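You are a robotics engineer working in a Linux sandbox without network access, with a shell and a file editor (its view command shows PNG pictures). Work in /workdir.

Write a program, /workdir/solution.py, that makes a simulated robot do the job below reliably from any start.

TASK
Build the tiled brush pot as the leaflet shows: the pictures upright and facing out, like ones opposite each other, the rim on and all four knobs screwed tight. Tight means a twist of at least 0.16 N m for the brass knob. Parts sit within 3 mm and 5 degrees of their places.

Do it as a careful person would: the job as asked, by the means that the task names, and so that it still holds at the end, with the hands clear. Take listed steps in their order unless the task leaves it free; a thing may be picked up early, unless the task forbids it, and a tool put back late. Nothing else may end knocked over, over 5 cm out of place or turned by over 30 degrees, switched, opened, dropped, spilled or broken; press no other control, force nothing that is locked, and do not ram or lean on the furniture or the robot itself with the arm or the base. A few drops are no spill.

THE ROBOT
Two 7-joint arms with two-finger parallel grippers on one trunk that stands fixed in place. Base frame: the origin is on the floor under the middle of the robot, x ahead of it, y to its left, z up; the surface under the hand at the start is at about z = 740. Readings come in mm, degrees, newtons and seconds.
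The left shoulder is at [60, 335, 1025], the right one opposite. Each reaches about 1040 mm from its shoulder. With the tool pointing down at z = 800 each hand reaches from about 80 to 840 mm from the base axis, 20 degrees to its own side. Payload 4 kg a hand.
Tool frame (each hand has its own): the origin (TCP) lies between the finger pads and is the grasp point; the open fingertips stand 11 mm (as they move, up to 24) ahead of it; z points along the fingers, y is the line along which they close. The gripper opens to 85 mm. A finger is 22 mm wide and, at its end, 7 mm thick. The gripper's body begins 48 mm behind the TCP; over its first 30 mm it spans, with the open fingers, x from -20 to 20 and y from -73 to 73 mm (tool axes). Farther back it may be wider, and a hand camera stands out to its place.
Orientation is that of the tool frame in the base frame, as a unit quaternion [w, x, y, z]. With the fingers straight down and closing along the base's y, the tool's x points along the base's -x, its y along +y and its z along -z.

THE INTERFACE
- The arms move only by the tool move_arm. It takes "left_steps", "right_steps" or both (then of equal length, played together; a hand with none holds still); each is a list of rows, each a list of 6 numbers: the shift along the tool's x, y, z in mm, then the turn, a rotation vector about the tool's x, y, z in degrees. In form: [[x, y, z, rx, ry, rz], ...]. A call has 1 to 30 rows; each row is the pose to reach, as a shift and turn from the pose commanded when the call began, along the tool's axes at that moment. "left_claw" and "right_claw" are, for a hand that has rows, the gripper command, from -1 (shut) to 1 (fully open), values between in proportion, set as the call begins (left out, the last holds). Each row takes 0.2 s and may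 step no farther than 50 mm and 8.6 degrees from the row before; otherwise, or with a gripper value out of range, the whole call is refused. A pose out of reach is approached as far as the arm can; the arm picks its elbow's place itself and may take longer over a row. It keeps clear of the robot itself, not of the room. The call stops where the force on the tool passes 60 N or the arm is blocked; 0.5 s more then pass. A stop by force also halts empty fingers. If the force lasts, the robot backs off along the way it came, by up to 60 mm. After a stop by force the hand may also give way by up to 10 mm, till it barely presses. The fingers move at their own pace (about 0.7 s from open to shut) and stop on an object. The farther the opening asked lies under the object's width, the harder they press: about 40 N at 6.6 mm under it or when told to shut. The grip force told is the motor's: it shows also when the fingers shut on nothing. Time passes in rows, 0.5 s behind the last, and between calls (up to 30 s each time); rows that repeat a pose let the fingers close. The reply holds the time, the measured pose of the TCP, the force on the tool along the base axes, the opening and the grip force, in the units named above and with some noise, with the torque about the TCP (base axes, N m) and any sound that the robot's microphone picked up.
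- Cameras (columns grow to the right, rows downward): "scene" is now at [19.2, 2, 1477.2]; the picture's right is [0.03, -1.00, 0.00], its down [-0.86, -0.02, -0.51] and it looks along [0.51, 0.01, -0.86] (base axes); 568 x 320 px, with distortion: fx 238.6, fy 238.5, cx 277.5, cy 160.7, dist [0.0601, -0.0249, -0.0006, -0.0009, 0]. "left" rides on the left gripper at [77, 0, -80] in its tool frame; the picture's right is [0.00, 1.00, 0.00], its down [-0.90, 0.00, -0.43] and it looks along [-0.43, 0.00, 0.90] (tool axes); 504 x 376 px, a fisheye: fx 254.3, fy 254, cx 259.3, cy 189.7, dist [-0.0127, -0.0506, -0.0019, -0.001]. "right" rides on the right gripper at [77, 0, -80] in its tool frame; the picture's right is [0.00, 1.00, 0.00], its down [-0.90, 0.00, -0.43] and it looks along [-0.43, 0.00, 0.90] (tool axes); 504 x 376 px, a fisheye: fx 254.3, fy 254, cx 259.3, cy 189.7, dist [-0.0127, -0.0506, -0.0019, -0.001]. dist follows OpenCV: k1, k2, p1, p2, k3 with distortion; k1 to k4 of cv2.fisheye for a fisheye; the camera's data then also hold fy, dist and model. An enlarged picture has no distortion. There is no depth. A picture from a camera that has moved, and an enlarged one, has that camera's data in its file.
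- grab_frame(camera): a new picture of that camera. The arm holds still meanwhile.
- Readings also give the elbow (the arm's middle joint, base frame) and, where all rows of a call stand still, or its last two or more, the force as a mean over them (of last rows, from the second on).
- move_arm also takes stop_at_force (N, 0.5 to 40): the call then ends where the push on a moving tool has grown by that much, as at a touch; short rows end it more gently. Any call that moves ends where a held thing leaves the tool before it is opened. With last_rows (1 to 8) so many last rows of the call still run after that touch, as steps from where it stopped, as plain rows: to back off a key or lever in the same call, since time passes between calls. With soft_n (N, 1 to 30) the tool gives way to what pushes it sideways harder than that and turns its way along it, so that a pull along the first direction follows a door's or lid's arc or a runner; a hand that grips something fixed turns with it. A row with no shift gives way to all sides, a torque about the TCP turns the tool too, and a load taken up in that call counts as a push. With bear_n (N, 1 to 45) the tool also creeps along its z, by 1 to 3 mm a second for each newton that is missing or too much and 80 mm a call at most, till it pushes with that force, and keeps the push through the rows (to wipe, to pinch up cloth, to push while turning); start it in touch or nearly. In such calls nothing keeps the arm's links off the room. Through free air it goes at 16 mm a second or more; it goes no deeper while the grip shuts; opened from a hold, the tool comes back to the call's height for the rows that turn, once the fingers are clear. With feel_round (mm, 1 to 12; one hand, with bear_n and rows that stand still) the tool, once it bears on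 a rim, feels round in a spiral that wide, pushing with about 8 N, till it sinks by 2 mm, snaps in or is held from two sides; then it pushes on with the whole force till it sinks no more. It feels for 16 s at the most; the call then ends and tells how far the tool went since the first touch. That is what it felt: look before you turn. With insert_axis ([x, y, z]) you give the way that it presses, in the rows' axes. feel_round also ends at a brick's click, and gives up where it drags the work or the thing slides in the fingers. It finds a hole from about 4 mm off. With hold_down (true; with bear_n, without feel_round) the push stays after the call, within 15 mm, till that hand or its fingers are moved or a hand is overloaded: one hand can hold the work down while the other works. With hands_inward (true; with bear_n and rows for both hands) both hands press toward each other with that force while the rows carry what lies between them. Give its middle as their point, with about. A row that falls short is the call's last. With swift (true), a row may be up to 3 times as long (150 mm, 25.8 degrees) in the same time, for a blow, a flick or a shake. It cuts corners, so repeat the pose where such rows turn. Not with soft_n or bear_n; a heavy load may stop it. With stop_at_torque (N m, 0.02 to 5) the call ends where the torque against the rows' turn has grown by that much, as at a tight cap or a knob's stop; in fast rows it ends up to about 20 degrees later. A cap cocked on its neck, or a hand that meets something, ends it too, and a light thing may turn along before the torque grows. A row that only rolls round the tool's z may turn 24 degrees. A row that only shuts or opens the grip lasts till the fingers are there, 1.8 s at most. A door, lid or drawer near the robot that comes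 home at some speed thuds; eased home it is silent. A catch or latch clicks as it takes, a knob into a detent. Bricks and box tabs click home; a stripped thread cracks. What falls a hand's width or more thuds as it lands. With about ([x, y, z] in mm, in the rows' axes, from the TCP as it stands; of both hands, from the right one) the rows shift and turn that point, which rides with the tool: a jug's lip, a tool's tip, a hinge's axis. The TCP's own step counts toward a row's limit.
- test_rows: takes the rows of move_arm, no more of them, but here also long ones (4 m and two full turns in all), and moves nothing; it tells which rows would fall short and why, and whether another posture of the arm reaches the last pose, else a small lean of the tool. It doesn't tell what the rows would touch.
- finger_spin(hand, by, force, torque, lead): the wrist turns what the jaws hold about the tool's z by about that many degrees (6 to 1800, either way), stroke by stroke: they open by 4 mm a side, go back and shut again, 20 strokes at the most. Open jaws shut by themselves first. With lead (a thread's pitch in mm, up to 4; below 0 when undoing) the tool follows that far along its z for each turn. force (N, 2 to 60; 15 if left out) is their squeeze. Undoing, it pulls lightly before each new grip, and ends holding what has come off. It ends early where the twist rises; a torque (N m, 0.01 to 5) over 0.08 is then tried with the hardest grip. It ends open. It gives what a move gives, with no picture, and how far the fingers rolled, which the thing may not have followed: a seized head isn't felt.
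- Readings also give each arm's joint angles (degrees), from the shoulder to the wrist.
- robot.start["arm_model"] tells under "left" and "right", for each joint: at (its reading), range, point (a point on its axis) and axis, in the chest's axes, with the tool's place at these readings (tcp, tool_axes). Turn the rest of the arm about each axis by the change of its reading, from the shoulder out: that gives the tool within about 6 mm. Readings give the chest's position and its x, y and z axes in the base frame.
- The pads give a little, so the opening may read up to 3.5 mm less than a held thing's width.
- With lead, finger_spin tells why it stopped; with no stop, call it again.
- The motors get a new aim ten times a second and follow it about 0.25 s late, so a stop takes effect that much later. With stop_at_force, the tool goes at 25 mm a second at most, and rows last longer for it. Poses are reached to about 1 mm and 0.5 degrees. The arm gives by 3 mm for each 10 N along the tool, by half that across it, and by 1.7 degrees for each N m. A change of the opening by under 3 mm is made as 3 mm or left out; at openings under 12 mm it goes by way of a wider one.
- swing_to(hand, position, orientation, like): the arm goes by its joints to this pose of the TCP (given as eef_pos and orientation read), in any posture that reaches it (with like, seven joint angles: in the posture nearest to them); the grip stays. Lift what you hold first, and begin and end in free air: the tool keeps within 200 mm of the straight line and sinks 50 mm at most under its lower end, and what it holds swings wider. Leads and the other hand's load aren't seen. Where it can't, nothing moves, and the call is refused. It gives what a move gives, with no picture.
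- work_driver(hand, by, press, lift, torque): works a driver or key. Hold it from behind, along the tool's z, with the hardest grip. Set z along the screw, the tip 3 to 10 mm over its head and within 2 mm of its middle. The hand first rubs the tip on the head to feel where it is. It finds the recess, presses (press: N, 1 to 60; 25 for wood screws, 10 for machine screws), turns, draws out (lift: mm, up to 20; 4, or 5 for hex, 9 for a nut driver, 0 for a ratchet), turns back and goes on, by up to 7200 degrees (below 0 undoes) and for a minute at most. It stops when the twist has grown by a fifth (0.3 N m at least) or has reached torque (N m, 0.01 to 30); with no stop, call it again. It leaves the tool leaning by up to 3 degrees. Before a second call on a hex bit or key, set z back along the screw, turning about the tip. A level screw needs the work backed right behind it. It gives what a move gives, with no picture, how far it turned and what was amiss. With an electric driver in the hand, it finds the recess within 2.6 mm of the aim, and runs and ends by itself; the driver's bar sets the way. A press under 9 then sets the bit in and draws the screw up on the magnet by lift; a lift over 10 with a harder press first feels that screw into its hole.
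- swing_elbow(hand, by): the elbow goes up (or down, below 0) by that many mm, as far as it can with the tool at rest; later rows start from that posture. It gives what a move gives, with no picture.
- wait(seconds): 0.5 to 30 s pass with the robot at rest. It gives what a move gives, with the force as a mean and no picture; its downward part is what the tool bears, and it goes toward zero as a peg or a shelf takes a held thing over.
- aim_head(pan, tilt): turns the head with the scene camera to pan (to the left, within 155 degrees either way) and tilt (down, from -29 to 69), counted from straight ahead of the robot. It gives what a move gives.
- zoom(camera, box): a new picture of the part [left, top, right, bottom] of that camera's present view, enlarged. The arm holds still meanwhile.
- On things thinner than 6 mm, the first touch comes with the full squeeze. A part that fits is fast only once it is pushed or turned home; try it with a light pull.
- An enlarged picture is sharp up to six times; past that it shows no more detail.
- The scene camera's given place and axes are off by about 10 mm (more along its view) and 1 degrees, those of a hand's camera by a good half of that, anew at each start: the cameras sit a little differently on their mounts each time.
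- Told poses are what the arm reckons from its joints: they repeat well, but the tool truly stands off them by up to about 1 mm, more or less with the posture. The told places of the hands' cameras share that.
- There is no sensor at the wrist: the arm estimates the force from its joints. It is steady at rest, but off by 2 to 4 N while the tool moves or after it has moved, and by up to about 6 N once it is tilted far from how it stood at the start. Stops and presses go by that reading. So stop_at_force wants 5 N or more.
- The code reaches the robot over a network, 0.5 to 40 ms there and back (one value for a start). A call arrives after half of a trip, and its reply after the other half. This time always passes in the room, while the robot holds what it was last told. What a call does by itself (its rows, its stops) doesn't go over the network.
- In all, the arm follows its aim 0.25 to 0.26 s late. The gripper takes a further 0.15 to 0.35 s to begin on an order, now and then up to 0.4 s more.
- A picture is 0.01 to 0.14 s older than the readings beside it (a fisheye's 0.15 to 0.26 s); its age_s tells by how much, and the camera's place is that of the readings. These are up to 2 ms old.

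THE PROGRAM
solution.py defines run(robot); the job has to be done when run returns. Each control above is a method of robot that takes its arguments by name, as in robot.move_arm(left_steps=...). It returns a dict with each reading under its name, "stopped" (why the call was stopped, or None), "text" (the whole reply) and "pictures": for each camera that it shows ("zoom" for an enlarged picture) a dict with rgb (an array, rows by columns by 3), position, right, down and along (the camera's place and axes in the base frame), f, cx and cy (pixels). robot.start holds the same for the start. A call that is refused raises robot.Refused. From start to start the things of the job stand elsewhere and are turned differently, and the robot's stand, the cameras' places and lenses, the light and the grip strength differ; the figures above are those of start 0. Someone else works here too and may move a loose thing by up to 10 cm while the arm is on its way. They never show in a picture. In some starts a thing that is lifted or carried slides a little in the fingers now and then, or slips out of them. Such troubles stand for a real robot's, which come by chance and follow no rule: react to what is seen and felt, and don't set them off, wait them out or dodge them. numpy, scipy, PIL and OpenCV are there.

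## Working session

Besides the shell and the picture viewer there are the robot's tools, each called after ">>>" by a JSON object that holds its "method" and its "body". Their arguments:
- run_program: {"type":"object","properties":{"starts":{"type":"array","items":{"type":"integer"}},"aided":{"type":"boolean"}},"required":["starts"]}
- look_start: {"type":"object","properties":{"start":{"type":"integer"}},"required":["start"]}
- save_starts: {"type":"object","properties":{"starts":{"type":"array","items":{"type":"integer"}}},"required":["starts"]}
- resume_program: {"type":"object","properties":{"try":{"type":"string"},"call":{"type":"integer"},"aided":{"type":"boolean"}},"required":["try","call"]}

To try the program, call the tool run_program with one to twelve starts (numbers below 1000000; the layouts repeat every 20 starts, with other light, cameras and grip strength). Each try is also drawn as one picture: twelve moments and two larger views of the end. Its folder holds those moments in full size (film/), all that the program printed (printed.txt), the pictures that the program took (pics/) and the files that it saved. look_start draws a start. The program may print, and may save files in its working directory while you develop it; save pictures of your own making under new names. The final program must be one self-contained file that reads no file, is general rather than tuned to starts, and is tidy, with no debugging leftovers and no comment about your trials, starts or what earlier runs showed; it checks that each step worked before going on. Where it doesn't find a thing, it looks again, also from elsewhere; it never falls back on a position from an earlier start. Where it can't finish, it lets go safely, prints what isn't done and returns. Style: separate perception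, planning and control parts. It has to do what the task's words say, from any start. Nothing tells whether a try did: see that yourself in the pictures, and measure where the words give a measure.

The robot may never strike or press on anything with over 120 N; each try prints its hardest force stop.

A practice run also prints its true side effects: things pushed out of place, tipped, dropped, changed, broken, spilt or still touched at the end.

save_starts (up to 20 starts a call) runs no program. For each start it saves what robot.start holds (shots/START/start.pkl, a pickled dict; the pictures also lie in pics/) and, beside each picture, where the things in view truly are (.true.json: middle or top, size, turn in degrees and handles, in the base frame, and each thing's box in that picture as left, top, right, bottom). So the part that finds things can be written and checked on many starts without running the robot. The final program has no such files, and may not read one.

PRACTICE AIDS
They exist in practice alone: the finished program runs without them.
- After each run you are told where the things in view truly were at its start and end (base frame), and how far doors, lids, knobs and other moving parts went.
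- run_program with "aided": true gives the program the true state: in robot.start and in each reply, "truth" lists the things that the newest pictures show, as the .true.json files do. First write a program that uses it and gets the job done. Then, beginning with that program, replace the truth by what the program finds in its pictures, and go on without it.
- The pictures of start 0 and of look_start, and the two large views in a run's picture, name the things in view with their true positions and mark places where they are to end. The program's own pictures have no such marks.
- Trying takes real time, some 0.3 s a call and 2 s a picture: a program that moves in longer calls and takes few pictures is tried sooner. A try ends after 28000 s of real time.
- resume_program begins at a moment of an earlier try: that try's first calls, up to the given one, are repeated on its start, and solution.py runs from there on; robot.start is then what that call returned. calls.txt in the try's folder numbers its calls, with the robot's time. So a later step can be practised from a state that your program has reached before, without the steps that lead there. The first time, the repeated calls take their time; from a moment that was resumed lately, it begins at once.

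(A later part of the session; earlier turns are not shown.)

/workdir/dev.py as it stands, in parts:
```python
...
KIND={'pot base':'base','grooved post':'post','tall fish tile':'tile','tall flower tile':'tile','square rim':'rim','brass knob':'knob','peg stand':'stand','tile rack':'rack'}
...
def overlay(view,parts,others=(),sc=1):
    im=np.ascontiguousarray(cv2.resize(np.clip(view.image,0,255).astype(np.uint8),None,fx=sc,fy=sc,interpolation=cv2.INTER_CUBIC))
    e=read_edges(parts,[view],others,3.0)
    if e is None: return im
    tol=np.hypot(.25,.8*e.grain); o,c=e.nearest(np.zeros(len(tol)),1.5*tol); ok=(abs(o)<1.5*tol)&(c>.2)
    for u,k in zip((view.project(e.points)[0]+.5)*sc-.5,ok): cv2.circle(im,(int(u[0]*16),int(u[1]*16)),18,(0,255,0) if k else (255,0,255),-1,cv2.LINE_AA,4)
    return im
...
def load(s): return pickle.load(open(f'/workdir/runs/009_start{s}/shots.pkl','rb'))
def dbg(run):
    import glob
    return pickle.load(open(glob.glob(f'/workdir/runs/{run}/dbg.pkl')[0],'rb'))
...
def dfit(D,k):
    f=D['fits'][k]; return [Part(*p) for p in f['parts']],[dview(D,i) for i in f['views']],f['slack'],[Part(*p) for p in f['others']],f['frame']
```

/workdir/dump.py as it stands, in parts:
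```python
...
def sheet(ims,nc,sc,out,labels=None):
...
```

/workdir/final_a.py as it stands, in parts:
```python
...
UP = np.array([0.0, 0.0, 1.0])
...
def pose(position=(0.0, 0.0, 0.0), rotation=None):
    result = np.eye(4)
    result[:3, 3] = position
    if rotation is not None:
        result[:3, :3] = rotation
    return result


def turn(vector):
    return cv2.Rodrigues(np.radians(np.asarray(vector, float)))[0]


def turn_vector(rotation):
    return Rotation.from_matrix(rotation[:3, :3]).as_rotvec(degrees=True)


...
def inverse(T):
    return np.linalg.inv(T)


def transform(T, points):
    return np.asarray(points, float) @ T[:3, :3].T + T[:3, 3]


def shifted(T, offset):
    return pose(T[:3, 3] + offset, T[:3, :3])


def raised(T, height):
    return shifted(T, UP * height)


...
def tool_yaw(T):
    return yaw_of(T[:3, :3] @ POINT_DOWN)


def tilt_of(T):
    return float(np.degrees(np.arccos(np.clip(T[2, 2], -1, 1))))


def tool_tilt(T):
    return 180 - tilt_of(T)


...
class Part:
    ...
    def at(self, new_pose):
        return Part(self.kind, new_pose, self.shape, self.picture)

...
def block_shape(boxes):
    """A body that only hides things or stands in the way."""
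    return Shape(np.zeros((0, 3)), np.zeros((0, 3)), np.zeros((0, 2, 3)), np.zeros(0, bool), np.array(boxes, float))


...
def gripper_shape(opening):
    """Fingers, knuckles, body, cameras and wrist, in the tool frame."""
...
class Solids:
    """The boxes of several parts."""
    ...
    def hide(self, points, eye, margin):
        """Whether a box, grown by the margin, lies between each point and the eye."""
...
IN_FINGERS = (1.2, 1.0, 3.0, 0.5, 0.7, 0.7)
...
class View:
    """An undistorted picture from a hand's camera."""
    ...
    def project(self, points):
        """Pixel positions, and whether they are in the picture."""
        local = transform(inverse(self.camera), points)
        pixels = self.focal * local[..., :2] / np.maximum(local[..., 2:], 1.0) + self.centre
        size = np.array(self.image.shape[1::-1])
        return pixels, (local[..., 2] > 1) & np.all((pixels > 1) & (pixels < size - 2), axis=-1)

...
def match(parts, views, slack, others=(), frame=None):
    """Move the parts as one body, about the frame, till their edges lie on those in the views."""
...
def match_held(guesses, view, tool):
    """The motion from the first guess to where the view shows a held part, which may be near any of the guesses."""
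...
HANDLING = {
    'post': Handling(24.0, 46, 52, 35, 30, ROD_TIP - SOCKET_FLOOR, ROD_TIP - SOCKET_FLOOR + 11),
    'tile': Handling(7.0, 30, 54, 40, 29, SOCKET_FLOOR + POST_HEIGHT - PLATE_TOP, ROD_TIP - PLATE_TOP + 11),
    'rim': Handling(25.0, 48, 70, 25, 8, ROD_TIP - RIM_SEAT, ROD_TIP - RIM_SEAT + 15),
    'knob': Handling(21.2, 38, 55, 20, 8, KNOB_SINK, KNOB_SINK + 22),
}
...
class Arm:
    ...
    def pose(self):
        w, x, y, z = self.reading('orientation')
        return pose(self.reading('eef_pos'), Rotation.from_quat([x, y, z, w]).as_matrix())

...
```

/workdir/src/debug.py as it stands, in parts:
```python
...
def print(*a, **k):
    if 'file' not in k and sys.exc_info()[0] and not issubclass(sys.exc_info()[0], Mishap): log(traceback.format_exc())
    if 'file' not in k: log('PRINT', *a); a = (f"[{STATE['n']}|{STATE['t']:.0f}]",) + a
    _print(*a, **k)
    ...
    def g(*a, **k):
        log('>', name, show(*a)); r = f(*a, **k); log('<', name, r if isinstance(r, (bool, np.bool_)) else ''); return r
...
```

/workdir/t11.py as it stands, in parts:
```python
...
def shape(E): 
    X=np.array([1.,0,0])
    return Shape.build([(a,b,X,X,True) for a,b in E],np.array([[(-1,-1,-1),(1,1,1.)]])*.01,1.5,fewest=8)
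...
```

```bash
cd /workdir && cat dump.py | head -30; cat > t43.py <<'EOF'
from dev import *
D=dbg(sys.argv[1]); ims=[]
for k in map(int,sys.argv[2:]):
    parts,views,slack,others,frame=dfit(D,k); f=D['fits'][k]
    v=views[0]
    im=overlay(v,[p.at(f['motion']@p.pose) for p in parts],others)
    cv2.putText(im,f"#{k} s{f['support']:.2f}",(5,20),0,0.6,(255,0,0),2); ims.append(im)
W=max(i.shape[1] for i in ims);H=max(i.shape[0] for i in ims);c=min(3,len(ims))
M=np.zeros((H*((len(ims)+c-1)//c),W*c,3),np.uint8)
for n,i in enumerate(ims): M[n//c*H:n//c*H+i.shape[0],n%c*W:n%c*W+i.shape[1]]=i
cv2.imwrite('/tmp/m.png',M[...,::-1])
EOF
```

```text
import pickle,cv2,sys,numpy as np
def sheet(ims,nc,sc,out,labels=None):
    ims=[cv2.resize(i,None,fx=sc,fy=sc,interpolation=cv2.INTER_AREA if sc<1 else cv2.INTER_CUBIC) for i in ims]
    h=max(i.shape[0] for i in ims); w=max(i.shape[1] for i in ims); nr=(len(ims)+nc-1)//nc
    M=np.zeros((nr*h,nc*w,3),np.uint8)
    for k,i in enumerate(ims):
        i=np.ascontiguousarray(i)
        if labels: cv2.putText(i,str(labels[k]),(3,14),cv2.FONT_HERSHEY_SIMPLEX,0.45,(255,255,0),1)
        M[k//nc*h:k//nc*h+i.shape[0],k%nc*w:k%nc*w+i.shape[1]]=i
    cv2.imwrite(out,M[...,::-1])
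if __name__=='__main__':
    S=pickle.load(open(sys.argv[1],'rb')); pat=sys.argv[2]
    S=[(i,s) for i,s in enumerate(S) if any(p in s['tag'] for p in pat.split(','))]
    sheet([cv2.imdecode(s['pic']['png'],1) for i,s in S],int(sys.argv[3]),float(sys.argv[4]),'v/d.png',[f"{i} {s['tag']} {s['hand'][0]}" for i,s in S])
```

```bash
cd /workdir && python t43.py 040_start76 235 240 241 246 268 275 && grep "LOAD tile" runs/040_start76/log.txt | head -3 >/dev/null; grep -n "v66x1\|v71x1\|v119x1\|v121x1" runs/040_start76/log.txt | cut -c1-200
```

```text
431:[218|349]   fit#195 near tilex1 v66x1 s0.50 d[1.  0.7 0.3] r[-0.   0.  -0.2] vs truth [1.7 0.2 0.3] yaw -0.2
432:[218|349]   fit#196 near tilex1 v66x1 s0.50 d[1.  0.7 0.3] r[-0.   0.  -0.2] vs truth [1.7 0.2 0.3] yaw -0.2
433:[218|349]   fit#197 near tilex1 v66x1 s0.49 d[1.  0.7 7.3] r[ 0.  -0.  -0.1] vs truth [1.7 0.2 0.2] yaw -0.1
434:[218|349]   fit#198 near tilex1 v66x1 s0.49 d[ 1.7 -1.9  4.7] r[ 1.   0.7 -0.5] vs truth [ 2.4 -2.4 -9.4] yaw -0.5
435:[218|349]   fit#199 near tilex1 v66x1 s0.37 d[ 1.8 -2.5 -4.7] r[-1.7 -0.7 -0.7] vs truth [  2.5  -3.1 -25.8] yaw -0.7
436:[218|349]   fit#200 near tilex1 v66x1 s0.38 d[ 1.9 -2.7  2.1] r[-1.5 -0.6 -0.7] vs truth [  2.6  -3.3 -26. ] yaw -0.7
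437:[218|349]   fit#201 near tilex1 v66x1 s0.50 d[1.  0.7 0.3] r[-0.   0.  -0.1] vs truth [1.7 0.2 0.3] yaw -0.2
484:[246|392]   fit#215 near tilex1 v71x1 s0.54 d[ 0.5 -0.   1. ] r[-0.3 -0.1 -0.1] vs truth [0.8 0.  0.7] yaw -0.1
485:[246|392]   fit#216 near tilex1 v71x1 s0.54 d[ 0.5 -0.   1. ] r[-0.3 -0.1 -0.1] vs truth [0.8 0.  0.7] yaw -0.1
486:[246|392]   fit#217 near tilex1 v71x1 s0.54 d[ 0.5 -0.   7.9] r[-0.3 -0.1 -0.1] vs truth [0.8 0.  0.7] yaw -0.1
487:[246|392]   fit#218 near tilex1 v71x1 s0.54 d[ 0.5 -0.  14.9] r[-0.3 -0.1 -0.1] vs truth [0.8 0.  0.7] yaw -0.1
488:[246|392]   fit#219 near tilex1 v71x1 s0.24 d[ 4.8 -8.3  4.6] r[-5.3 -3.  -0.6] vs truth [  5.2  -8.3 -16.6] yaw -0.6
489:[246|392]   fit#220 near tilex1 v71x1 s0.33 d[-0.7  1.2  3.1] r[3.4 1.7 0.8] vs truth [ -0.4   1.3 -25.2] yaw 0.8
490:[246|392]   fit#221 near tilex1 v71x1 s0.54 d[ 0.5 -0.   1. ] r[-0.3 -0.1 -0.1] vs truth [0.8 0.  0.7] yaw -0.1
889:[444|696]   fit#400 near tilex1 v119x1 s0.59 d[ 0.5 -0.3  0.7] r[ 0.2  0.2 -0.1] vs truth [1.5 0.4 2.2] yaw 0.4
890:[444|696]   fit#401 near tilex1 v119x1 s0.59 d[ 0.5 -0.3  0.7] r[ 0.2  0.2 -0.1] vs truth [1.5 0.4 2.2] yaw 0.4
891:[444|696]   fit#402 near tilex1 v119x1 s0.57 d[ 0.5 -0.5  7. ] r[-0.  -0.  -0.1] vs truth [1.6 0.1 1.5] yaw 0.3
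892:[444|696]   fit#403 near tilex1 v119x1 s0.53 d[ 0.9 -1.3 13.2] r[-0.9 -0.5 -0.1] vs truth [ 1.9 -0.7  0.7] yaw 0.4
893:[444|696]   fit#404 near tilex1 v119x1 s0.39 d[ 2.7 -0.4 17.3] r[ 0.1 -2.8 -0.3] vs truth [ 3.7  0.2 -2.2] yaw 0.2
894:[444|696]   fit#405 near tilex1 v119x1 s0.31 d[ 5.2  0.3 -4.8] r[-0.6 -1.4 -0.8] vs truth [  6.3   0.9 -31.2] yaw -0.3
895:[444|696]   fit#406 near tilex1 v119x1 s0.58 d[ 0.6 -0.5  0.4] r[ 0.   0.  -0.1] vs truth [1.6 0.2 1.9] yaw 0.4
905:[449|702]   fit#410 near tilex1 v121x1 s0.32 d[-0.2  2.9 -5.6] r[-1.5 -0.1  0.2] vs truth [ 1.   4.2 -5.4] yaw -0.1
906:[449|702]   fit#411 near tilex1 v121x1 s0.26 d[ 0.3  6.7 -1.6] r[-0.3  0.3 -0.2] vs truth [ 0.8  7.7 -1.7] yaw -0.3
907:[449|702]   fit#412 near tilex1 v121x1 s0.28 d[ 0.3  4.  -2.4] r[-0.3  0.1  0. ] vs truth [ 0.8  5.  -9.6] yaw -0.1
908:[449|702]   fit#413 near tilex1 v121x1 s0.19 d[ -1.   10.  -11.5] r[ 4.   0.3 -0.4] vs truth [ -0.5  11.  -25.7] yaw -0.6
909:[449|702]   fit#414 near tilex1 v121x1 s0.25 d[ 1.  10.1 -4.6] r[ 4.3 -0.6 -0.6] vs truth [  1.6  11.1 -25.7] yaw -0.8
910:[449|702]   fit#415 near tilex1 v121x1 s0.30 d[-3.8  9.8  1. ] r[ 7.   3.8 -0.6] vs truth [ -3.2  10.8 -27.2] yaw -0.7
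911:[449|702]   fit#416 near tilex1 v121x1 s0.48 d[ 0.4 -0.9  1.4] r[-0.  0. -0.] vs truth [1.6 0.5 1.6] yaw -0.2
```

View /tmp/m.png

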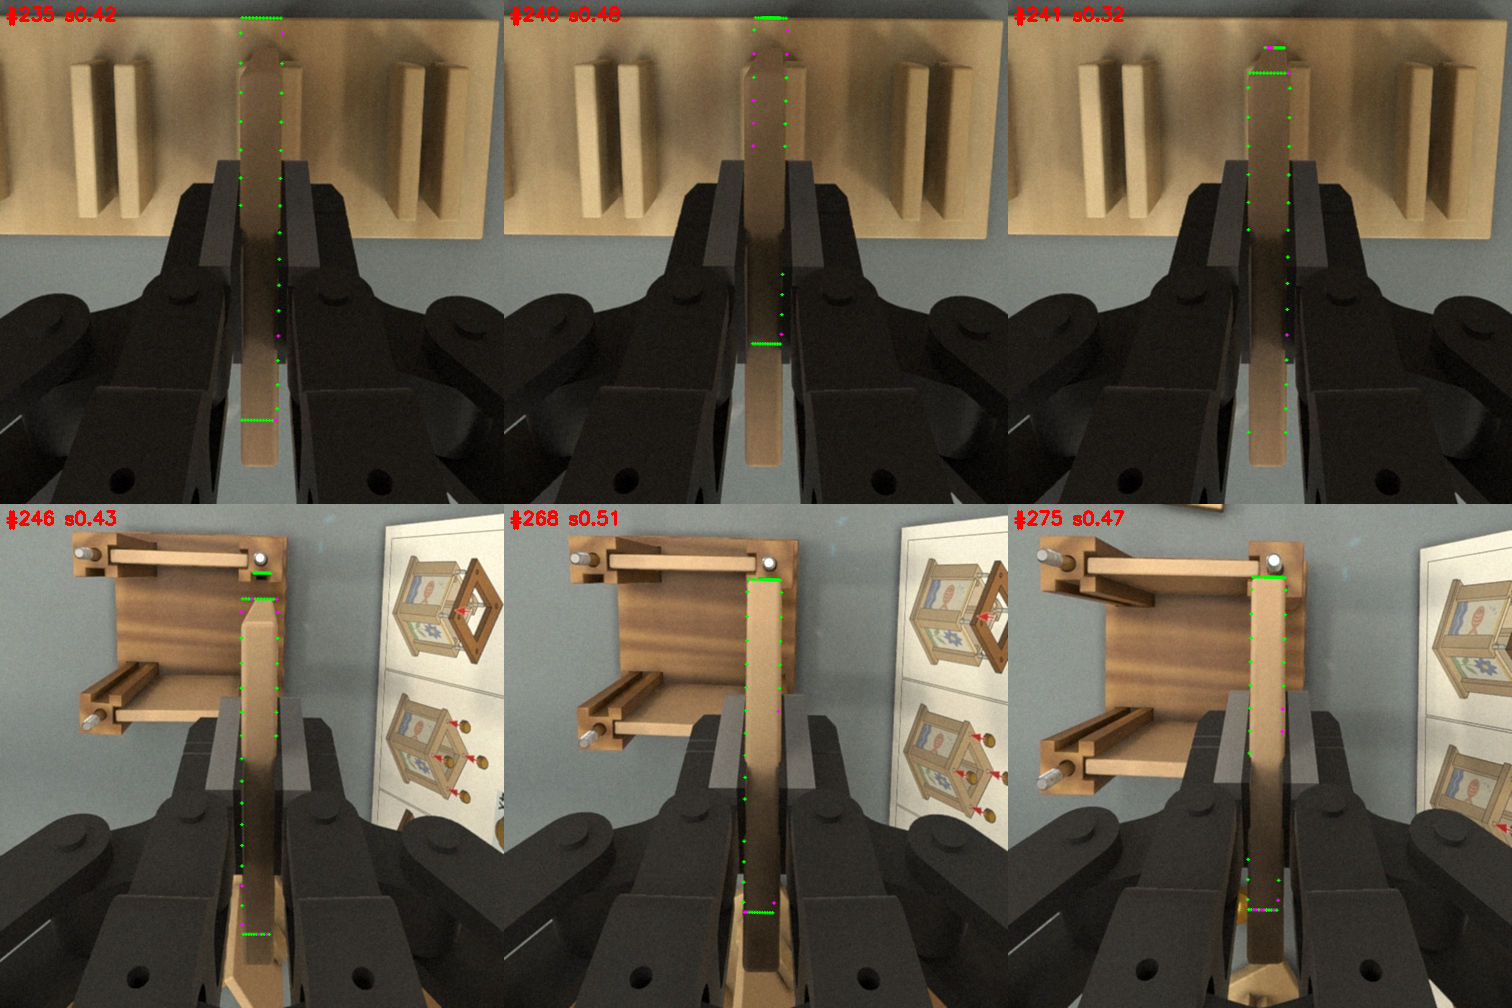

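```bash
cd /workdir && cat > t44.py <<'EOF'
from dev import *
import glob
cases=[]
for p in sorted(glob.glob('runs/*/dbg.pkl')):
    try: D=pickle.load(open(p,'rb'))
    except Exception as e: print(p,e); continue
    if not isinstance(D,dict) or 'fits' not in D: continue
    by={}
    for k,f in enumerate(D['fits']):
        if f['frame'] is not None and len(f['views'])==1 and len(f['parts'])==1 and f['views'][0]>=0 and np.allclose(f['frame'],D['views'][f['views'][0]]['tool']):
            by.setdefault(f['views'][0],[]).append(f)
    n={}
    for vi,fs in by.items():
        s=D['views'][vi]; kind=fs[0]['parts'][0][0]
        cases.append(dict(run=p.split('/')[1],vi=vi,view={k:v for k,v in s.items() if k!='ref'},kind=kind,fits=fs)); n[kind]=n.get(kind,0)+1
    print(p,n,'truth' if D['views'] and D['views'][-1]['truth'] else '')
pickle.dump(cases,open('held_cases.pkl','wb'))
print(len(cases)); print([t for t in cases[-1]['view']['truth'] if 'tile' in t['name']][0])
EOF
python t44.py
```

```text
runs/010_start0/dbg.pkl {} truth
runs/011_start0/dbg.pkl {'post': 4, 'tile': 1} truth
runs/012_start0/dbg.pkl {'post': 4, 'tile': 10, 'rim': 1, 'knob': 10} truth
runs/012_start1/dbg.pkl {'post': 4, 'tile': 4} truth
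runs/013_start2/dbg.pkl {} truth
runs/014_start0/dbg.pkl {'post': 4, 'tile': 4, 'rim': 1} truth
runs/014_start1/dbg.pkl {'post': 4, 'tile': 4} truth
runs/014_start2/dbg.pkl {'post': 4, 'tile': 9} truth
runs/014_start3/dbg.pkl {'post': 4, 'tile': 4, 'rim': 1, 'knob': 4} truth
runs/014_start4/dbg.pkl {'post': 3} truth
runs/014_start5/dbg.pkl {'post': 4, 'tile': 4, 'rim': 1, 'knob': 10} truth
runs/015_start10/dbg.pkl {} truth
runs/015_start11/dbg.pkl {} truth
runs/015_start6/dbg.pkl {} truth
runs/015_start7/dbg.pkl {} truth
runs/015_start8/dbg.pkl {} truth
runs/015_start9/dbg.pkl {} truth
runs/016_start20/dbg.pkl {'post': 4, 'tile': 4} truth
runs/016_start21/dbg.pkl {'post': 4, 'tile': 4} truth
runs/016_start22/dbg.pkl {'post': 5, 'tile': 6} truth
runs/016_start23/dbg.pkl {'post': 4} truth
runs/016_start24/dbg.pkl {'post': 7} truth
runs/016_start25/dbg.pkl {'post': 4, 'tile': 4, 'rim': 1, 'knob': 6} truth
runs/016_start32/dbg.pkl {'post': 4, 'tile': 4, 'rim': 1, 'knob': 2} truth
runs/016_start33/dbg.pkl {'post': 4, 'tile': 3} truth
runs/016_start34/dbg.pkl {'post': 4, 'tile': 4, 'rim': 1, 'knob': 3} truth
runs/016_start35/dbg.pkl {'post': 4, 'tile': 4, 'rim': 1, 'knob': 3} truth
runs/016_start36/dbg.pkl {'post': 4, 'tile': 4, 'rim': 1, 'knob': 4} truth
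runs/016_start37/dbg.pkl {'post': 4, 'tile': 6, 'rim': 1, 'knob': 4} truth
runs/022_start0/dbg.pkl {} truth
runs/023_start0/dbg.pkl {'post': 8, 'tile': 8, 'rim': 2, 'knob': 8} truth
runs/024_start21/dbg.pkl {'post': 5} truth
runs/024_start22/dbg.pkl {'post': 8, 'tile': 8, 'rim': 2, 'knob': 7} truth
runs/024_start23/dbg.pkl {'post': 9, 'tile': 8, 'rim': 2, 'knob': 8} truth
runs/024_start24/dbg.pkl {'post': 8, 'tile': 10, 'rim': 2, 'knob': 8} truth
runs/024_start25/dbg.pkl {'post': 8, 'tile': 8, 'rim': 2, 'knob': 8} truth
runs/024_start33/dbg.pkl {'post': 8} truth
runs/024_start35/dbg.pkl {'post': 8, 'tile': 10, 'rim': 2, 'knob': 8} truth
runs/024_start36/dbg.pkl {'post': 8, 'tile': 8, 'rim': 2, 'knob': 8} truth
runs/025_start21/dbg.pkl {} 
runs/026_start21/dbg.pkl {'post': 6} truth
runs/027_start40/dbg.pkl {'post': 8, 'tile': 8} truth
runs/027_start43/dbg.pkl {'post': 8, 'tile': 15, 'rim': 2, 'knob': 11} truth
runs/027_start46/dbg.pkl {'post': 8, 'tile': 9} truth
runs/027_start49/dbg.pkl {'post': 8, 'tile': 19, 'rim': 6, 'knob': 8} truth
runs/028_start41/dbg.pkl {'knob': 1} truth
runs/028_start45/dbg.pkl {'knob': 7, 'tile': 6, 'post': 5} truth
runs/028_start50/dbg.pkl {'knob': 1, 'tile': 1} truth
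runs/028_start56/dbg.pkl {'knob': 10, 'tile': 1, 'post': 1} truth
runs/029_start60/dbg.pkl {'post': 8, 'tile': 8, 'rim': 2, 'knob': 8} truth
runs/029_start61/dbg.pkl {'post': 8, 'tile': 8, 'rim': 2, 'knob': 8} truth
runs/029_start62/dbg.pkl {'post': 8, 'tile': 8, 'rim': 2, 'knob': 8} truth
runs/029_start63/dbg.pkl {'post': 8, 'tile': 8, 'rim': 2, 'knob': 8} truth
runs/029_start64/dbg.pkl {'post': 8, 'tile': 8, 'rim': 2, 'knob': 8} truth
runs/029_start65/dbg.pkl {'post': 8, 'tile': 10, 'rim': 2, 'knob': 8} truth
runs/030_start65/dbg.pkl {} 
runs/031_start65/dbg.pkl {} 
runs/032_start65/dbg.pkl {} 
runs/033_start65/dbg.pkl {} 
runs/034_start65/dbg.pkl {} 
runs/036_start68/dbg.pkl {} 
runs/037_start24/dbg.pkl {'post': 1} truth
runs/037_start32/dbg.pkl {'post': 4} truth
runs/037_start39/dbg.pkl {'post': 4} truth
runs/037_start68/dbg.pkl {'post': 4} truth
runs/040_start76/dbg.pkl {'post': 9, 'tile': 21} truth
775
{'name': 'tall fish tile', 'centre': [507.0, 138.0, 807.0], 'size': [75.0, 7.0, 99.0], 'yaw': -178.0, 'tilt': 0, 'foot_top_z': [757.0, 856.0]}
```

```bash
cd /workdir && cat > held.py <<'EOF'
from dev import *
CASES=pickle.load(open('held_cases.pkl','rb'))
def setup(c):
    s=c['view']; kind=c['kind']
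    view=View(cv2.imdecode(s['png'],1).astype(np.float32),s['camera'],s['focal'],s['centre'],[Part('gripper',s['tool'],gripper_shape(round(s['width'])))])
    believed=Part(kind,c['fits'][0]['parts'][0][1])
    gripped=Part(kind,c['fits'][1]['parts'][0][1]) if len(c['fits'])>3 else believed
    ts=[t for t in s['truth'] if KIND.get(t['name'])==kind]
    t=min(ts,key=lambda t:np.linalg.norm(t['centre']-believed.middle)) if ts else None
    return view,s['tool'],believed,gripped,t
def err(part,t,tool):
    d=part.middle-t['centre']; R=turn([0,0,tool_yaw(tool)])
    return np.r_[R.T@d,tilt_of(part.pose)-t['tilt']]
def old(view,tool,believed,gripped):
    guesses=[believed]+[believed.at(raised(gripped.pose,-s)) for s in np.arange(0,HANDLING[believed.kind].slide,7)]
    seen=match_held(guesses,view,tool)
    return believed.at(seen.motion@believed.pose),seen.support
EOF
cat > t45.py <<'EOF'
from held import *
from multiprocessing import Pool
kind=sys.argv[1]
def one(i):
    c=CASES[i]; view,tool,b,g,t=setup(c)
    if t is None: return None
    p,s=old(view,tool,b,g)
    return i,c['run'],c['vi'],round(tool_tilt(tool)),err(b,t,tool),err(p,t,tool),s,t['tilt']
with Pool(4) as P: R=[r for r in P.map(one,[i for i,c in enumerate(CASES) if c['kind']==kind and c['run']>='016']) if r]
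print(len(R))
np.set_printoptions(precision=1)
for r in R:
    if max(np.abs(r[4]).max(),np.abs(r[5]).max())>3: print(*r[:6],f'{r[6]:.2f}',r[7])
EOF
nproc; time python t45.py tile
```

```text
2
233
118 016_start21 80 0 [0.8 0.6 7.6 0.2] [-0.2  1.8  0.7  0.5] 0.41 0
124 016_start22 45 0 [ 0.2 -0.4  4.7  0.1] [0.3 0.2 1.  0.2] 0.55 0
126 016_start22 48 1 [-0.3  0.8  5.1 -0.6] [-0.5  0.4  0.7 -0.4] 0.48 1
129 016_start22 60 0 [-0.7  0.4  5.4  0.3] [0.1 0.  0.7 0.7] 0.59 0
172 016_start33 48 1 [-1.  -0.7  4.9 -0.4] [-0.7 -1.5 -0.2  0.4] 0.68 1
218 016_start37 56 0 [-0.9  0.5  5.1 -0.6] [-1.2 -0.5  0.7 -0.5] 0.54 1
270 024_start22 59 0 [-1.7  1.   8.   0.1] [-0.8 -0.4  1.6  0.1] 0.68 0
318 024_start24 49 0 [-0.2  1.5  4.5  0.3] [-0.2 -1.   0.7  0.5] 0.63 0
325 024_start24 65 0 [ 0.3 -0.3  0.4  0.1] [ 3.5 -1.5 -1.6  2. ] 0.55 0
386 024_start35 67 3 [ 2.6  1.  -3.2 -2.9] [ 0.1  1.4  0.5 -0.5] 0.53 3
493 027_start46 52 0 [-0.5  0.8 24.1  0.2] [0.9 1.2 0.2 0.2] 0.53 0
496 027_start46 82 2 [ 1.8 -0.1 -3.4  2.2] [ 2.1 -0.4  0.1  0.8] 0.51 0
515 027_start49 64 0 [-1.   0.5  5.1 -0.7] [-1.7 -0.3  0.6 -0.6] 0.57 1
516 027_start49 65 7 [-5.1 -0.1 19.5 -9.9] [-4.1  0.1  3.1 -5.4] 0.48 17
517 027_start49 67 5 [-5.3  1.   3.4 -5.9] [-5.1  0.7  3.2 -5.4] 0.55 6
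518 027_start49 68 5 [-4.9  0.4  2.5 -4.9] [-2.5  0.3  1.3 -4.1] 0.40 5
519 027_start49 69 7 [-8.9 -0.3 -1.3 -5.4] [-1.2 -0.1  0.9 -4.4] 0.50 6
520 027_start49 70 6 [-3.6  1.1 -0.  -1.6] [-4.4  0.7  3.3 -1.2] 0.24 2
521 027_start49 71 5 [-20.8   1.6  18.4  -1.9] [-14.7  -0.1   9.1   3.1] 0.25 2
522 027_start49 72 5 [-20.8   2.   17.5  -0.7] [-23.4   1.9  14.7   1. ] 0.24 1
523 027_start49 73 5 [-19.9   3.5  18.6  -0.8] [-4.9  0.   3.4  4.5] 0.51 2
524 027_start49 74 2 [-5.5  0.1  3.8 -4.9] [-4.9  0.6  3.9 -4.8] 0.53 5
561 028_start50 40 0 [-1.5  0.2 40.1  0.1] [-1.8  0.4 40.1  0.3] 0.56 0
692 029_start64 68 0 [ 0.5 -0.6  1.   0.1] [ 3.2 -0.7 -0.9  1.7] 0.55 0
693 029_start64 70 2 [ 3.1 -0.5  0.  -0.6] [-0.3 -0.7  1.2  1. ] 0.61 1
715 029_start65 57 1 [-1.3 -0.5 -0.6  0.2] [ 1.  -1.4 -6.3  1.4] 0.49 0
716 029_start65 58 2 [ 1.1 -0.8 -4.6 -1.8] [ 1.6 -0.7 -5.6 -1.7] 0.37 2
717 029_start65 60 1 [ 1.2 -0.6 -5.1 -0.8] [ 1.8 -0.8 -7.4 -0.5] 0.47 1
718 029_start65 63 0 [-0.5  0.1 -0.5  0.5] [  2.9  -1.4 -11.5   1.8] 0.45 0
719 029_start65 65 3 [  3.7  -1.6 -11.7  -2.6] [ 1.3 -0.9 -3.  -0.6] 0.51 3
758 040_start76 76 16 [-1.1 -0.1  1.1  0.9] [-10.6  -0.7 -25.2   0.9] 0.46 0
759 040_start76 78 15 [-10.5  -1.  -24.8  -0.8] [-10.1  -0.5 -21.6  -0.7] 0.46 1
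760 040_start76 79 20 [-14.5   1.4  -8.6  -6.9] [-17.1   1.   -9.8  -7.5] 0.39 14
761 040_start76 81 16 [-13.3   1.5 -12.  -17.5] [-13.2   1.5 -11.1 -17.5] 0.49 18
762 040_start76 82 24 [-15.    0.9 -10.2  -3.1] [-15.2   0.6 -11.3  -3. ] 0.48 10
763 040_start76 83 17 [-18.    0.2 -16.5 -35.6] [-23.    0.3 -13.2 -33.5] 0.44 36
764 040_start76 84 12 [-22.4   1.6 -50.2 -41.7] [-20.6   1.5 -53.9 -39.5] 0.48 42
765 040_start76 85 14 [-23.5   2.7 -49.  -39.6] [-23.6   2.7 -48.6 -39.7] 0.44 40
766 040_start76 86 14 [-22.7   2.2 -49.5 -38.7] [-22.9   2.5 -48.8 -38.7] 0.52 39
767 040_start76 87 17 [-27.    3.  -37.2 -32.1] [-30.5   2.5 -39.9 -32.7] 0.45 37
768 040_start76 88 12 [-27.1   2.1 -42.1 -40.7] [-22.    2.1 -39.2 -38.9] 0.43 41
real	1m23.653s
user	2m43.736s
sys	0m1.379s
```

```bash
cd /workdir && cat > t46.py <<'EOF'
from held import *
ids=list(map(int,sys.argv[1:])); ims=[]
for i in ids:
    c=CASES[i]; view,tool,b,g,t=setup(c)
    p,s=old(view,tool,b,g)
    im=overlay(view,[p]); ims.append(im[:,100:404])
    print(i,'eye',transform(inverse(tool),view.eye),view.image.shape,view.focal)
sheet(ims,6,0.9,'/tmp/m.png',ids)
c=CASES[758]; view,tool,b,g,t=setup(c)
pts=transform(b.pose,[(x,0,98.5) for x in (-37.25,37.25)])
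print(transform(inverse(tool),pts),view.project(pts))
for k,bx in enumerate(view.hand[0].shape.boxes): print(k,bx.ravel(),Solids([Part('gripper',tool,block_shape([bx]))]).hide(pts,view.eye,0.5))
EOF
python t46.py 118 325 493 516 517 519 521 523 692 715 718 764
```

```text
118 eye [ 71.65   1.59 -66.52] (504, 504, 3) 366.2
325 eye [ 75.06  -0.31 -86.32] (504, 504, 3) 462.0
493 eye [ 83.97   4.45 -89.16] (504, 504, 3) 474.8
516 eye [ 72.03   2.37 -76.69] (504, 504, 3) 424.3
517 eye [ 71.92   2.05 -76.49] (504, 504, 3) 406.1
519 eye [ 72.12   2.54 -76.63] (504, 504, 3) 431.1
521 eye [ 72.25   2.42 -76.5 ] (504, 504, 3) 390.0
523 eye [ 72.4    2.28 -76.56] (504, 504, 3) 390.0
692 eye [ 70.7   -0.6  -76.69] (504, 504, 3) 407.4
715 eye [ 82.93   7.93 -92.98] (504, 504, 3) 477.1
718 eye [ 82.75   8.54 -92.33] (504, 504, 3) 477.8
764 eye [ 70.64   2.83 -83.15] (504, 504, 3) 481.2
[[-34.09  -0.08 -16.42]
 [ 37.81   0.07   3.1 ]] (array([[261.96, 468.12],
       [264.57,  75.86]]), array([ True,  True]))
0 [-19. -72. -92.  19.  72. -48.] [ True False]
1 [ -39.  -42. -150.   39.   42.  -92.] [False False]
2 [ -53.  -17. -123.  -27.   17.  -84.] [False False]
3 [  40.  -18. -130.  100.   18.  -76.] [False False]
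4 [  36.  -40. -168.   80.   40. -140.] [False False]
5 [ -46.  -46. -350.   46.   46. -150.] [False False]
6 [-11.   -11.   -13.74  11.    -3.5   24.26] [False False]
7 [-13.   -20.5  -13.74  13.   -10.5   12.26] [False False]
8 [-19.   -36.5  -48.    19.    -4.5  -13.74] [False False]
9 [-11.     3.5  -13.74  11.    11.    24.26] [False False]
10 [-13.    10.5  -13.74  13.    20.5   12.26] [False False]
11 [-19.     4.5  -48.    19.    36.5  -13.74] [False False]
```

View /tmp/m.png

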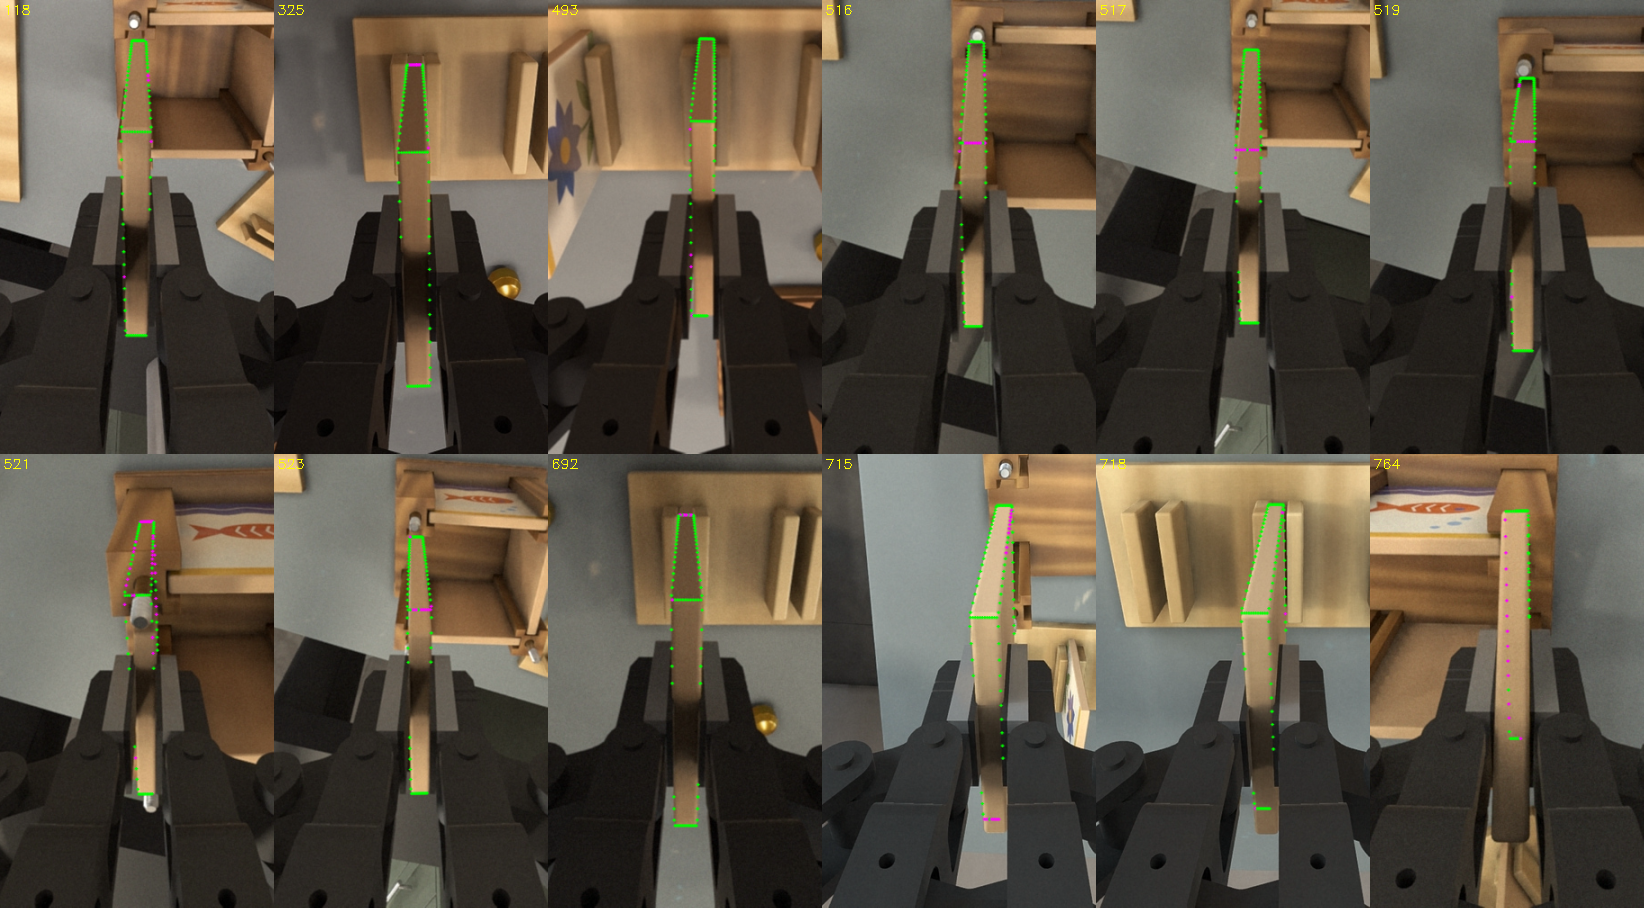

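```bash
cd /workdir && cat >> held.py <<'EOF'
from multiprocessing import Pool
def fingers_only(view,tool,width):
    b=gripper_shape(round(width)).boxes
    view.hand=[Part('gripper',tool,block_shape(b[[6,7,9,10]]))]
def chains():
    """gripped pose in the tool frame for old runs: carried on from the first check of a hold"""
def evaluate(fn,kind,limit=3,ids=None,show=True):
    global _one
    def _one(i):
        c=CASES[i]; view,tool,b,g,t=setup(c)
        if t is None: return None
        t0=time.process_time(); p,s=fn(view,tool,b,g,c)
        return i,c['run'],c['vi'],round(tool_tilt(tool)),err(g,t,tool),err(p,t,tool),s,t['tilt'],p.pose,time.process_time()-t0
    with Pool(2) as P: R=[r for r in P.map(_one,ids or [i for i,c in enumerate(CASES) if c['kind']==kind and c['run']>='016']) if r]
    np.set_printoptions(precision=1)
    E=np.array([r[5] for r in R]); print(len(R),'rms(clipped)',np.sqrt(np.mean(np.clip(E,-4,4)**2,0)).round(2).tolist(),'bad',(np.abs(E).max(1)>limit).sum(),'cpu',np.mean([r[9] for r in R]))
    for r in R:
        if show and np.abs(r[5]).max()>limit: print(*r[:6],f'{r[6]:.2f}',r[7])
    pickle.dump(R,open('/tmp/last_eval.pkl','wb'))
    return R
EOF
sed -i 's/    global _one/    global _one/; s/^from multiprocessing import Pool$/from multiprocessing import Pool/' held.py
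cat > t47.py <<'EOF'
from held import *
def v1(view,tool,b,g,c):
    fingers_only(view,tool,c['view']['width'])
    return old(view,tool,g,g)
def v2(view,tool,b,g,c):
    fingers_only(view,tool,c['view']['width'])
    guesses=[g.at(raised(g.pose,-s)) for s in np.arange(0,30,5)]
    ms=[match([q],[view],IN_FINGERS,frame=tool) for q in guesses]
    k=int(np.argmax([m.support+0.06*(n==0) for n,m in enumerate(ms)]))
    return guesses[k].at(ms[k].motion@guesses[k].pose),ms[k].support
for f in (v1,v2): evaluate(f,'tile')
EOF
time python t47.py
```

```text
233 rms(clipped) [1.47, 0.86, 1.31, 1.14] bad 23 cpu 0.6259172404206009
325 024_start24 65 0 [ 0.3 -0.3  0.4  0.1] [ 3.6 -1.6 -1.7  2. ] 0.55 0
516 027_start49 65 7 [ -3.2  -0.1  23.8 -10.1] [-4.1  0.1  3.1 -5.4] 0.48 17
517 027_start49 67 5 [-8.5  0.8 23.8 -1.3] [-8.1  0.9  5.2 -3. ] 0.57 6
518 027_start49 68 5 [-8.5  0.5 23.1  0.4] [-8.2 -1.1  5.2  2.2] 0.46 5
519 027_start49 69 7 [-12.7  -0.3  23.1   1.5] [-1.2 -0.1  0.9 -4.4] 0.50 6
520 027_start49 70 6 [-15.7   0.9  22.1   4.1] [-18.    0.5  15.3   6.3] 0.26 2
521 027_start49 71 5 [-14.1  -0.2  21.8   3.2] [-14.7  -0.1   9.1   3.1] 0.25 2
522 027_start49 72 5 [-14.2   0.1  20.9   4. ] [-8.2 -0.   4.5  5. ] 0.22 1
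523 027_start49 73 5 [-13.2   1.5  22.    3.2] [-4.9  0.   3.4  4.5] 0.51 2
524 027_start49 74 2 [-11.6   1.   23.1  -2.4] [-4.9  0.6  3.9 -4.9] 0.54 5
561 028_start50 40 0 [-1.5  0.2 40.1  0.1] [-1.8  0.4 40.1  0.3] 0.56 0
692 029_start64 68 0 [ 0.5 -0.6  1.   0.1] [ 3.2 -0.7 -0.9  1.7] 0.55 0
718 029_start65 63 0 [-0.5  0.1 -0.5  0.5] [  3.5  -1.4 -11.9   2.5] 0.44 0
758 040_start76 76 16 [-1.1 -0.1  1.1  0.9] [-10.6  -0.7 -25.2   0.9] 0.46 0
760 040_start76 79 20 [-7.8  0.1 -3.6 -9.6] [-10.7   1.4   1.6  -7.7] 0.37 14
761 040_start76 81 16 [ -7.4   0.5  -2.8 -17. ] [-10.6   1.7   2.1 -15.3] 0.44 18
762 040_start76 82 24 [-8.2  0.  -2.6 -1.7] [-10.7   1.    3.1   0.1] 0.45 10
763 040_start76 83 17 [-12.   -0.5 -10.1 -34.2] [-19.2   0.4  -6.8 -34.3] 0.52 36
764 040_start76 84 12 [-11.3  -0.6 -12.  -38.5] [-17.4  -2.  -14.4 -37.5] 0.43 42
765 040_start76 85 14 [-12.4   0.3 -10.9 -39.1] [-20.    0.5 -11.7 -35.6] 0.50 40
766 040_start76 86 14 [-11.5   0.2 -11.6 -37.6] [-18.5  -0.7 -12.5 -32.9] 0.44 39
767 040_start76 87 17 [-12.4   0.1 -11.  -35.6] [-20.7   0.6 -10.  -31.2] 0.50 37
768 040_start76 88 12 [-11.2   0.1 -12.1 -38. ] [-22.4   0.3 -24.3 -38.8] 0.46 41
233 rms(clipped) [1.42, 0.85, 1.29, 1.08] bad 19 cpu 0.5365413659484979
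516 027_start49 65 7 [ -3.2  -0.1  23.8 -10.1] [-6.7  0.3  5.7 -9. ] 0.41 17
517 027_start49 67 5 [-8.5  0.8 23.8 -1.3] [-8.2  0.9  5.3 -2.9] 0.54 6
518 027_start49 68 5 [-8.5  0.5 23.1  0.4] [-6.4  0.5  4.   0.5] 0.33 5
519 027_start49 69 7 [-12.7  -0.3  23.1   1.5] [-9.8  0.2  8.8  1.2] 0.37 6
520 027_start49 70 6 [-15.7   0.9  22.1   4.1] [-18.2   0.8  15.5   5.9] 0.20 2
521 027_start49 71 5 [-14.1  -0.2  21.8   3.2] [-14.   -0.   27.1   3.9] 0.14 2
522 027_start49 72 5 [-14.2   0.1  20.9   4. ] [-11.3  -0.1  18.4   3.3] 0.15 1
523 027_start49 73 5 [-13.2   1.5  22.    3.2] [-10.2   0.2   6.8   4.8] 0.30 2
524 027_start49 74 2 [-11.6   1.   23.1  -2.4] [-5.7  0.9  4.6 -4.1] 0.40 5
561 028_start50 40 0 [-1.5  0.2 40.1  0.1] [-1.8  0.4 40.1  0.3] 0.56 0
760 040_start76 79 20 [-7.8  0.1 -3.6 -9.6] [-10.7   1.4   1.6  -7.7] 0.37 14
761 040_start76 81 16 [ -7.4   0.5  -2.8 -17. ] [-10.6   1.7   2.1 -15.3] 0.44 18
762 040_start76 82 24 [-8.2  0.  -2.6 -1.7] [-10.7   1.    3.1   0.1] 0.45 10
763 040_start76 83 17 [-12.   -0.5 -10.1 -34.2] [-13.9  -0.3 -14.7 -34.6] 0.31 36
764 040_start76 84 12 [-11.3  -0.6 -12.  -38.5] [-12.5  -0.6 -18.1 -39.1] 0.30 42
765 040_start76 85 14 [-12.4   0.3 -10.9 -39.1] [-11.9   0.5 -12.8 -38.8] 0.27 40
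766 040_start76 86 14 [-11.5   0.2 -11.6 -37.6] [-13.9   0.5 -16.2 -37.3] 0.32 39
767 040_start76 87 17 [-12.4   0.1 -11.  -35.6] [-13.7   0.3 -17.4 -35.5] 0.29 37
768 040_start76 88 12 [-11.2   0.1 -12.1 -38. ] [-13.5   0.  -17.  -37.8] 0.30 41
real	2m18.846s
user	4m32.287s
sys	0m2.671s
```

```bash
cd /workdir && cat > t48.py <<'EOF'
from held import *
ims=[];lab=[]
np.set_printoptions(precision=1)
for i in [516,517,518,519,523,524,760,761,762,763,764,767]:
    c=CASES[i]; view,tool,b,g,t=setup(c); fingers_only(view,tool,c['view']['width'])
    best=None
    for sg in (1,-1):
        ax=g.pose[:3,1]; cur=np.degrees(np.arcsin(np.dot(np.cross(UP,g.pose[:3,2]),ax)))
        R=turn(ax*(sg*t['tilt']-cur))@g.pose[:3,:3]
        p=g.at(pose(g.pose[:3,3],R)); d=t['centre']-p.middle; d-=ax*(d@ax); p=p.at(shifted(p.pose,d))
        m=match([p],[view],IN_FINGERS,frame=tool); q=p.at(m.motion@p.pose)
        rel=inverse(tool)@q.pose@inverse(g.pose)@tool
        print(i,sg,f'{m.support:.2f}',err(q,t,tool),'rel pivot',turn_vector(rel)[1].round(1),'patch moves',transform(rel,(0,0,10))-(0,0,10))
        if best is None or m.support>best[0]: best=(m.support,q)
    ims.append(overlay(view,[best[1]])[:,100:404]); lab.append(f'{i} {best[0]:.2f}')
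sheet(ims,6,0.9,'/tmp/m.png',lab)
EOF
time python t48.py
```

```text
516 1 0.63 [-0.2 -0.2 -0.1  0.7] rel pivot 10.8 patch moves [-12.    0.2  23.9]
516 -1 0.50 [-0.7  1.   8.4 -0.2] rel pivot -23.7 patch moves [ 9.2  0.8 17.9]
517 1 0.64 [-1.   0.6  1.1  0.3] rel pivot 11.0 patch moves [-12.   -0.1  23.9]
517 -1 0.39 [-1.4  1.   0.7 -0. ] rel pivot -1.3 patch moves [-4.4  0.1 23.7]
518 1 0.51 [ 1.6  0.4 -0.8 -0.4] rel pivot 9.9 patch moves [-13.5   0.1  25.2]
518 -1 0.46 [ 2.   0.4 -1.7  0.6] rel pivot -0.3 patch moves [-7.9  0.1 25.7]
519 1 0.47 [ 1.8 -0.  -2.3 -0.7] rel pivot -2.2 patch moves [-16.3   0.3  23.4]
519 -1 0.39 [-2.7  0.2  3.6 -1.4] rel pivot -12.1 patch moves [-5.4  0.5 18.8]
523 1 0.37 [-1.8  0.4  2.   0.8] rel pivot 7.8 patch moves [-14.1  -0.4  21.3]
523 -1 0.60 [-0.5  0.1  0.7 -0.2] rel pivot 4.0 patch moves [-13.1  -0.4  22.4]
524 1 0.68 [-0.8  0.7  0.8  0.2] rel pivot 4.0 patch moves [-13.5   0.1  22.2]
524 -1 0.36 [-0.3  1.2  0.7  0.1] rel pivot -6.2 patch moves [-8.2  0.2 22.4]
760 1 0.61 [-0.8  1.3 -0.1 -0.1] rel pivot -18.4 patch moves [ 3.7  1.2 -0.6]
760 -1 0.34 [-4.9  2.2 -6.5  0.6] rel pivot 10.1 patch moves [-9.3  1.6  0.3]
761 1 0.64 [-0.2  1.6  0.9 -0.1] rel pivot -18.9 patch moves [ 3.5  1.1 -0.4]
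761 -1 0.26 [ 0.1  2.   3.3 -0.3] rel pivot 16.7 patch moves [-14.8   1.   -9.9]
762 1 0.65 [-0.9  0.9  0.6 -0. ] rel pivot -18.3 patch moves [ 3.7  0.9 -0.8]
762 -1 0.23 [ 0.1  1.   0.8 -0.3] rel pivot 1.3 patch moves [-6.9  0.9 -6.6]
763 1 0.64 [0.3 0.7 0.9 0. ] rel pivot -37.8 patch moves [ 8.   1.2 -0.9]
763 -1 0.38 [-0.9  0.4  3.7  1.2] rel pivot 35.4 patch moves [-26.6   1.3 -17.1]
764 1 0.62 [-0.2  0.7  0.6 -0. ] rel pivot -38.6 patch moves [ 8.5  1.2 -1. ]
764 -1 0.40 [ 0.7  0.  -0.9 -0.3] rel pivot 45.1 patch moves [-34.7   0.6 -12. ]
767 1 0.64 [-0.6  1.   0.4 -0.1] rel pivot -38.3 patch moves [ 8.7  1.1 -0.8]
767 -1 0.39 [-1.7  0.4  1.3  0.7] rel pivot 36.3 patch moves [-27.1   0.9 -15.4]
real	0m1.914s
user	0m2.886s
sys	0m0.112s
```

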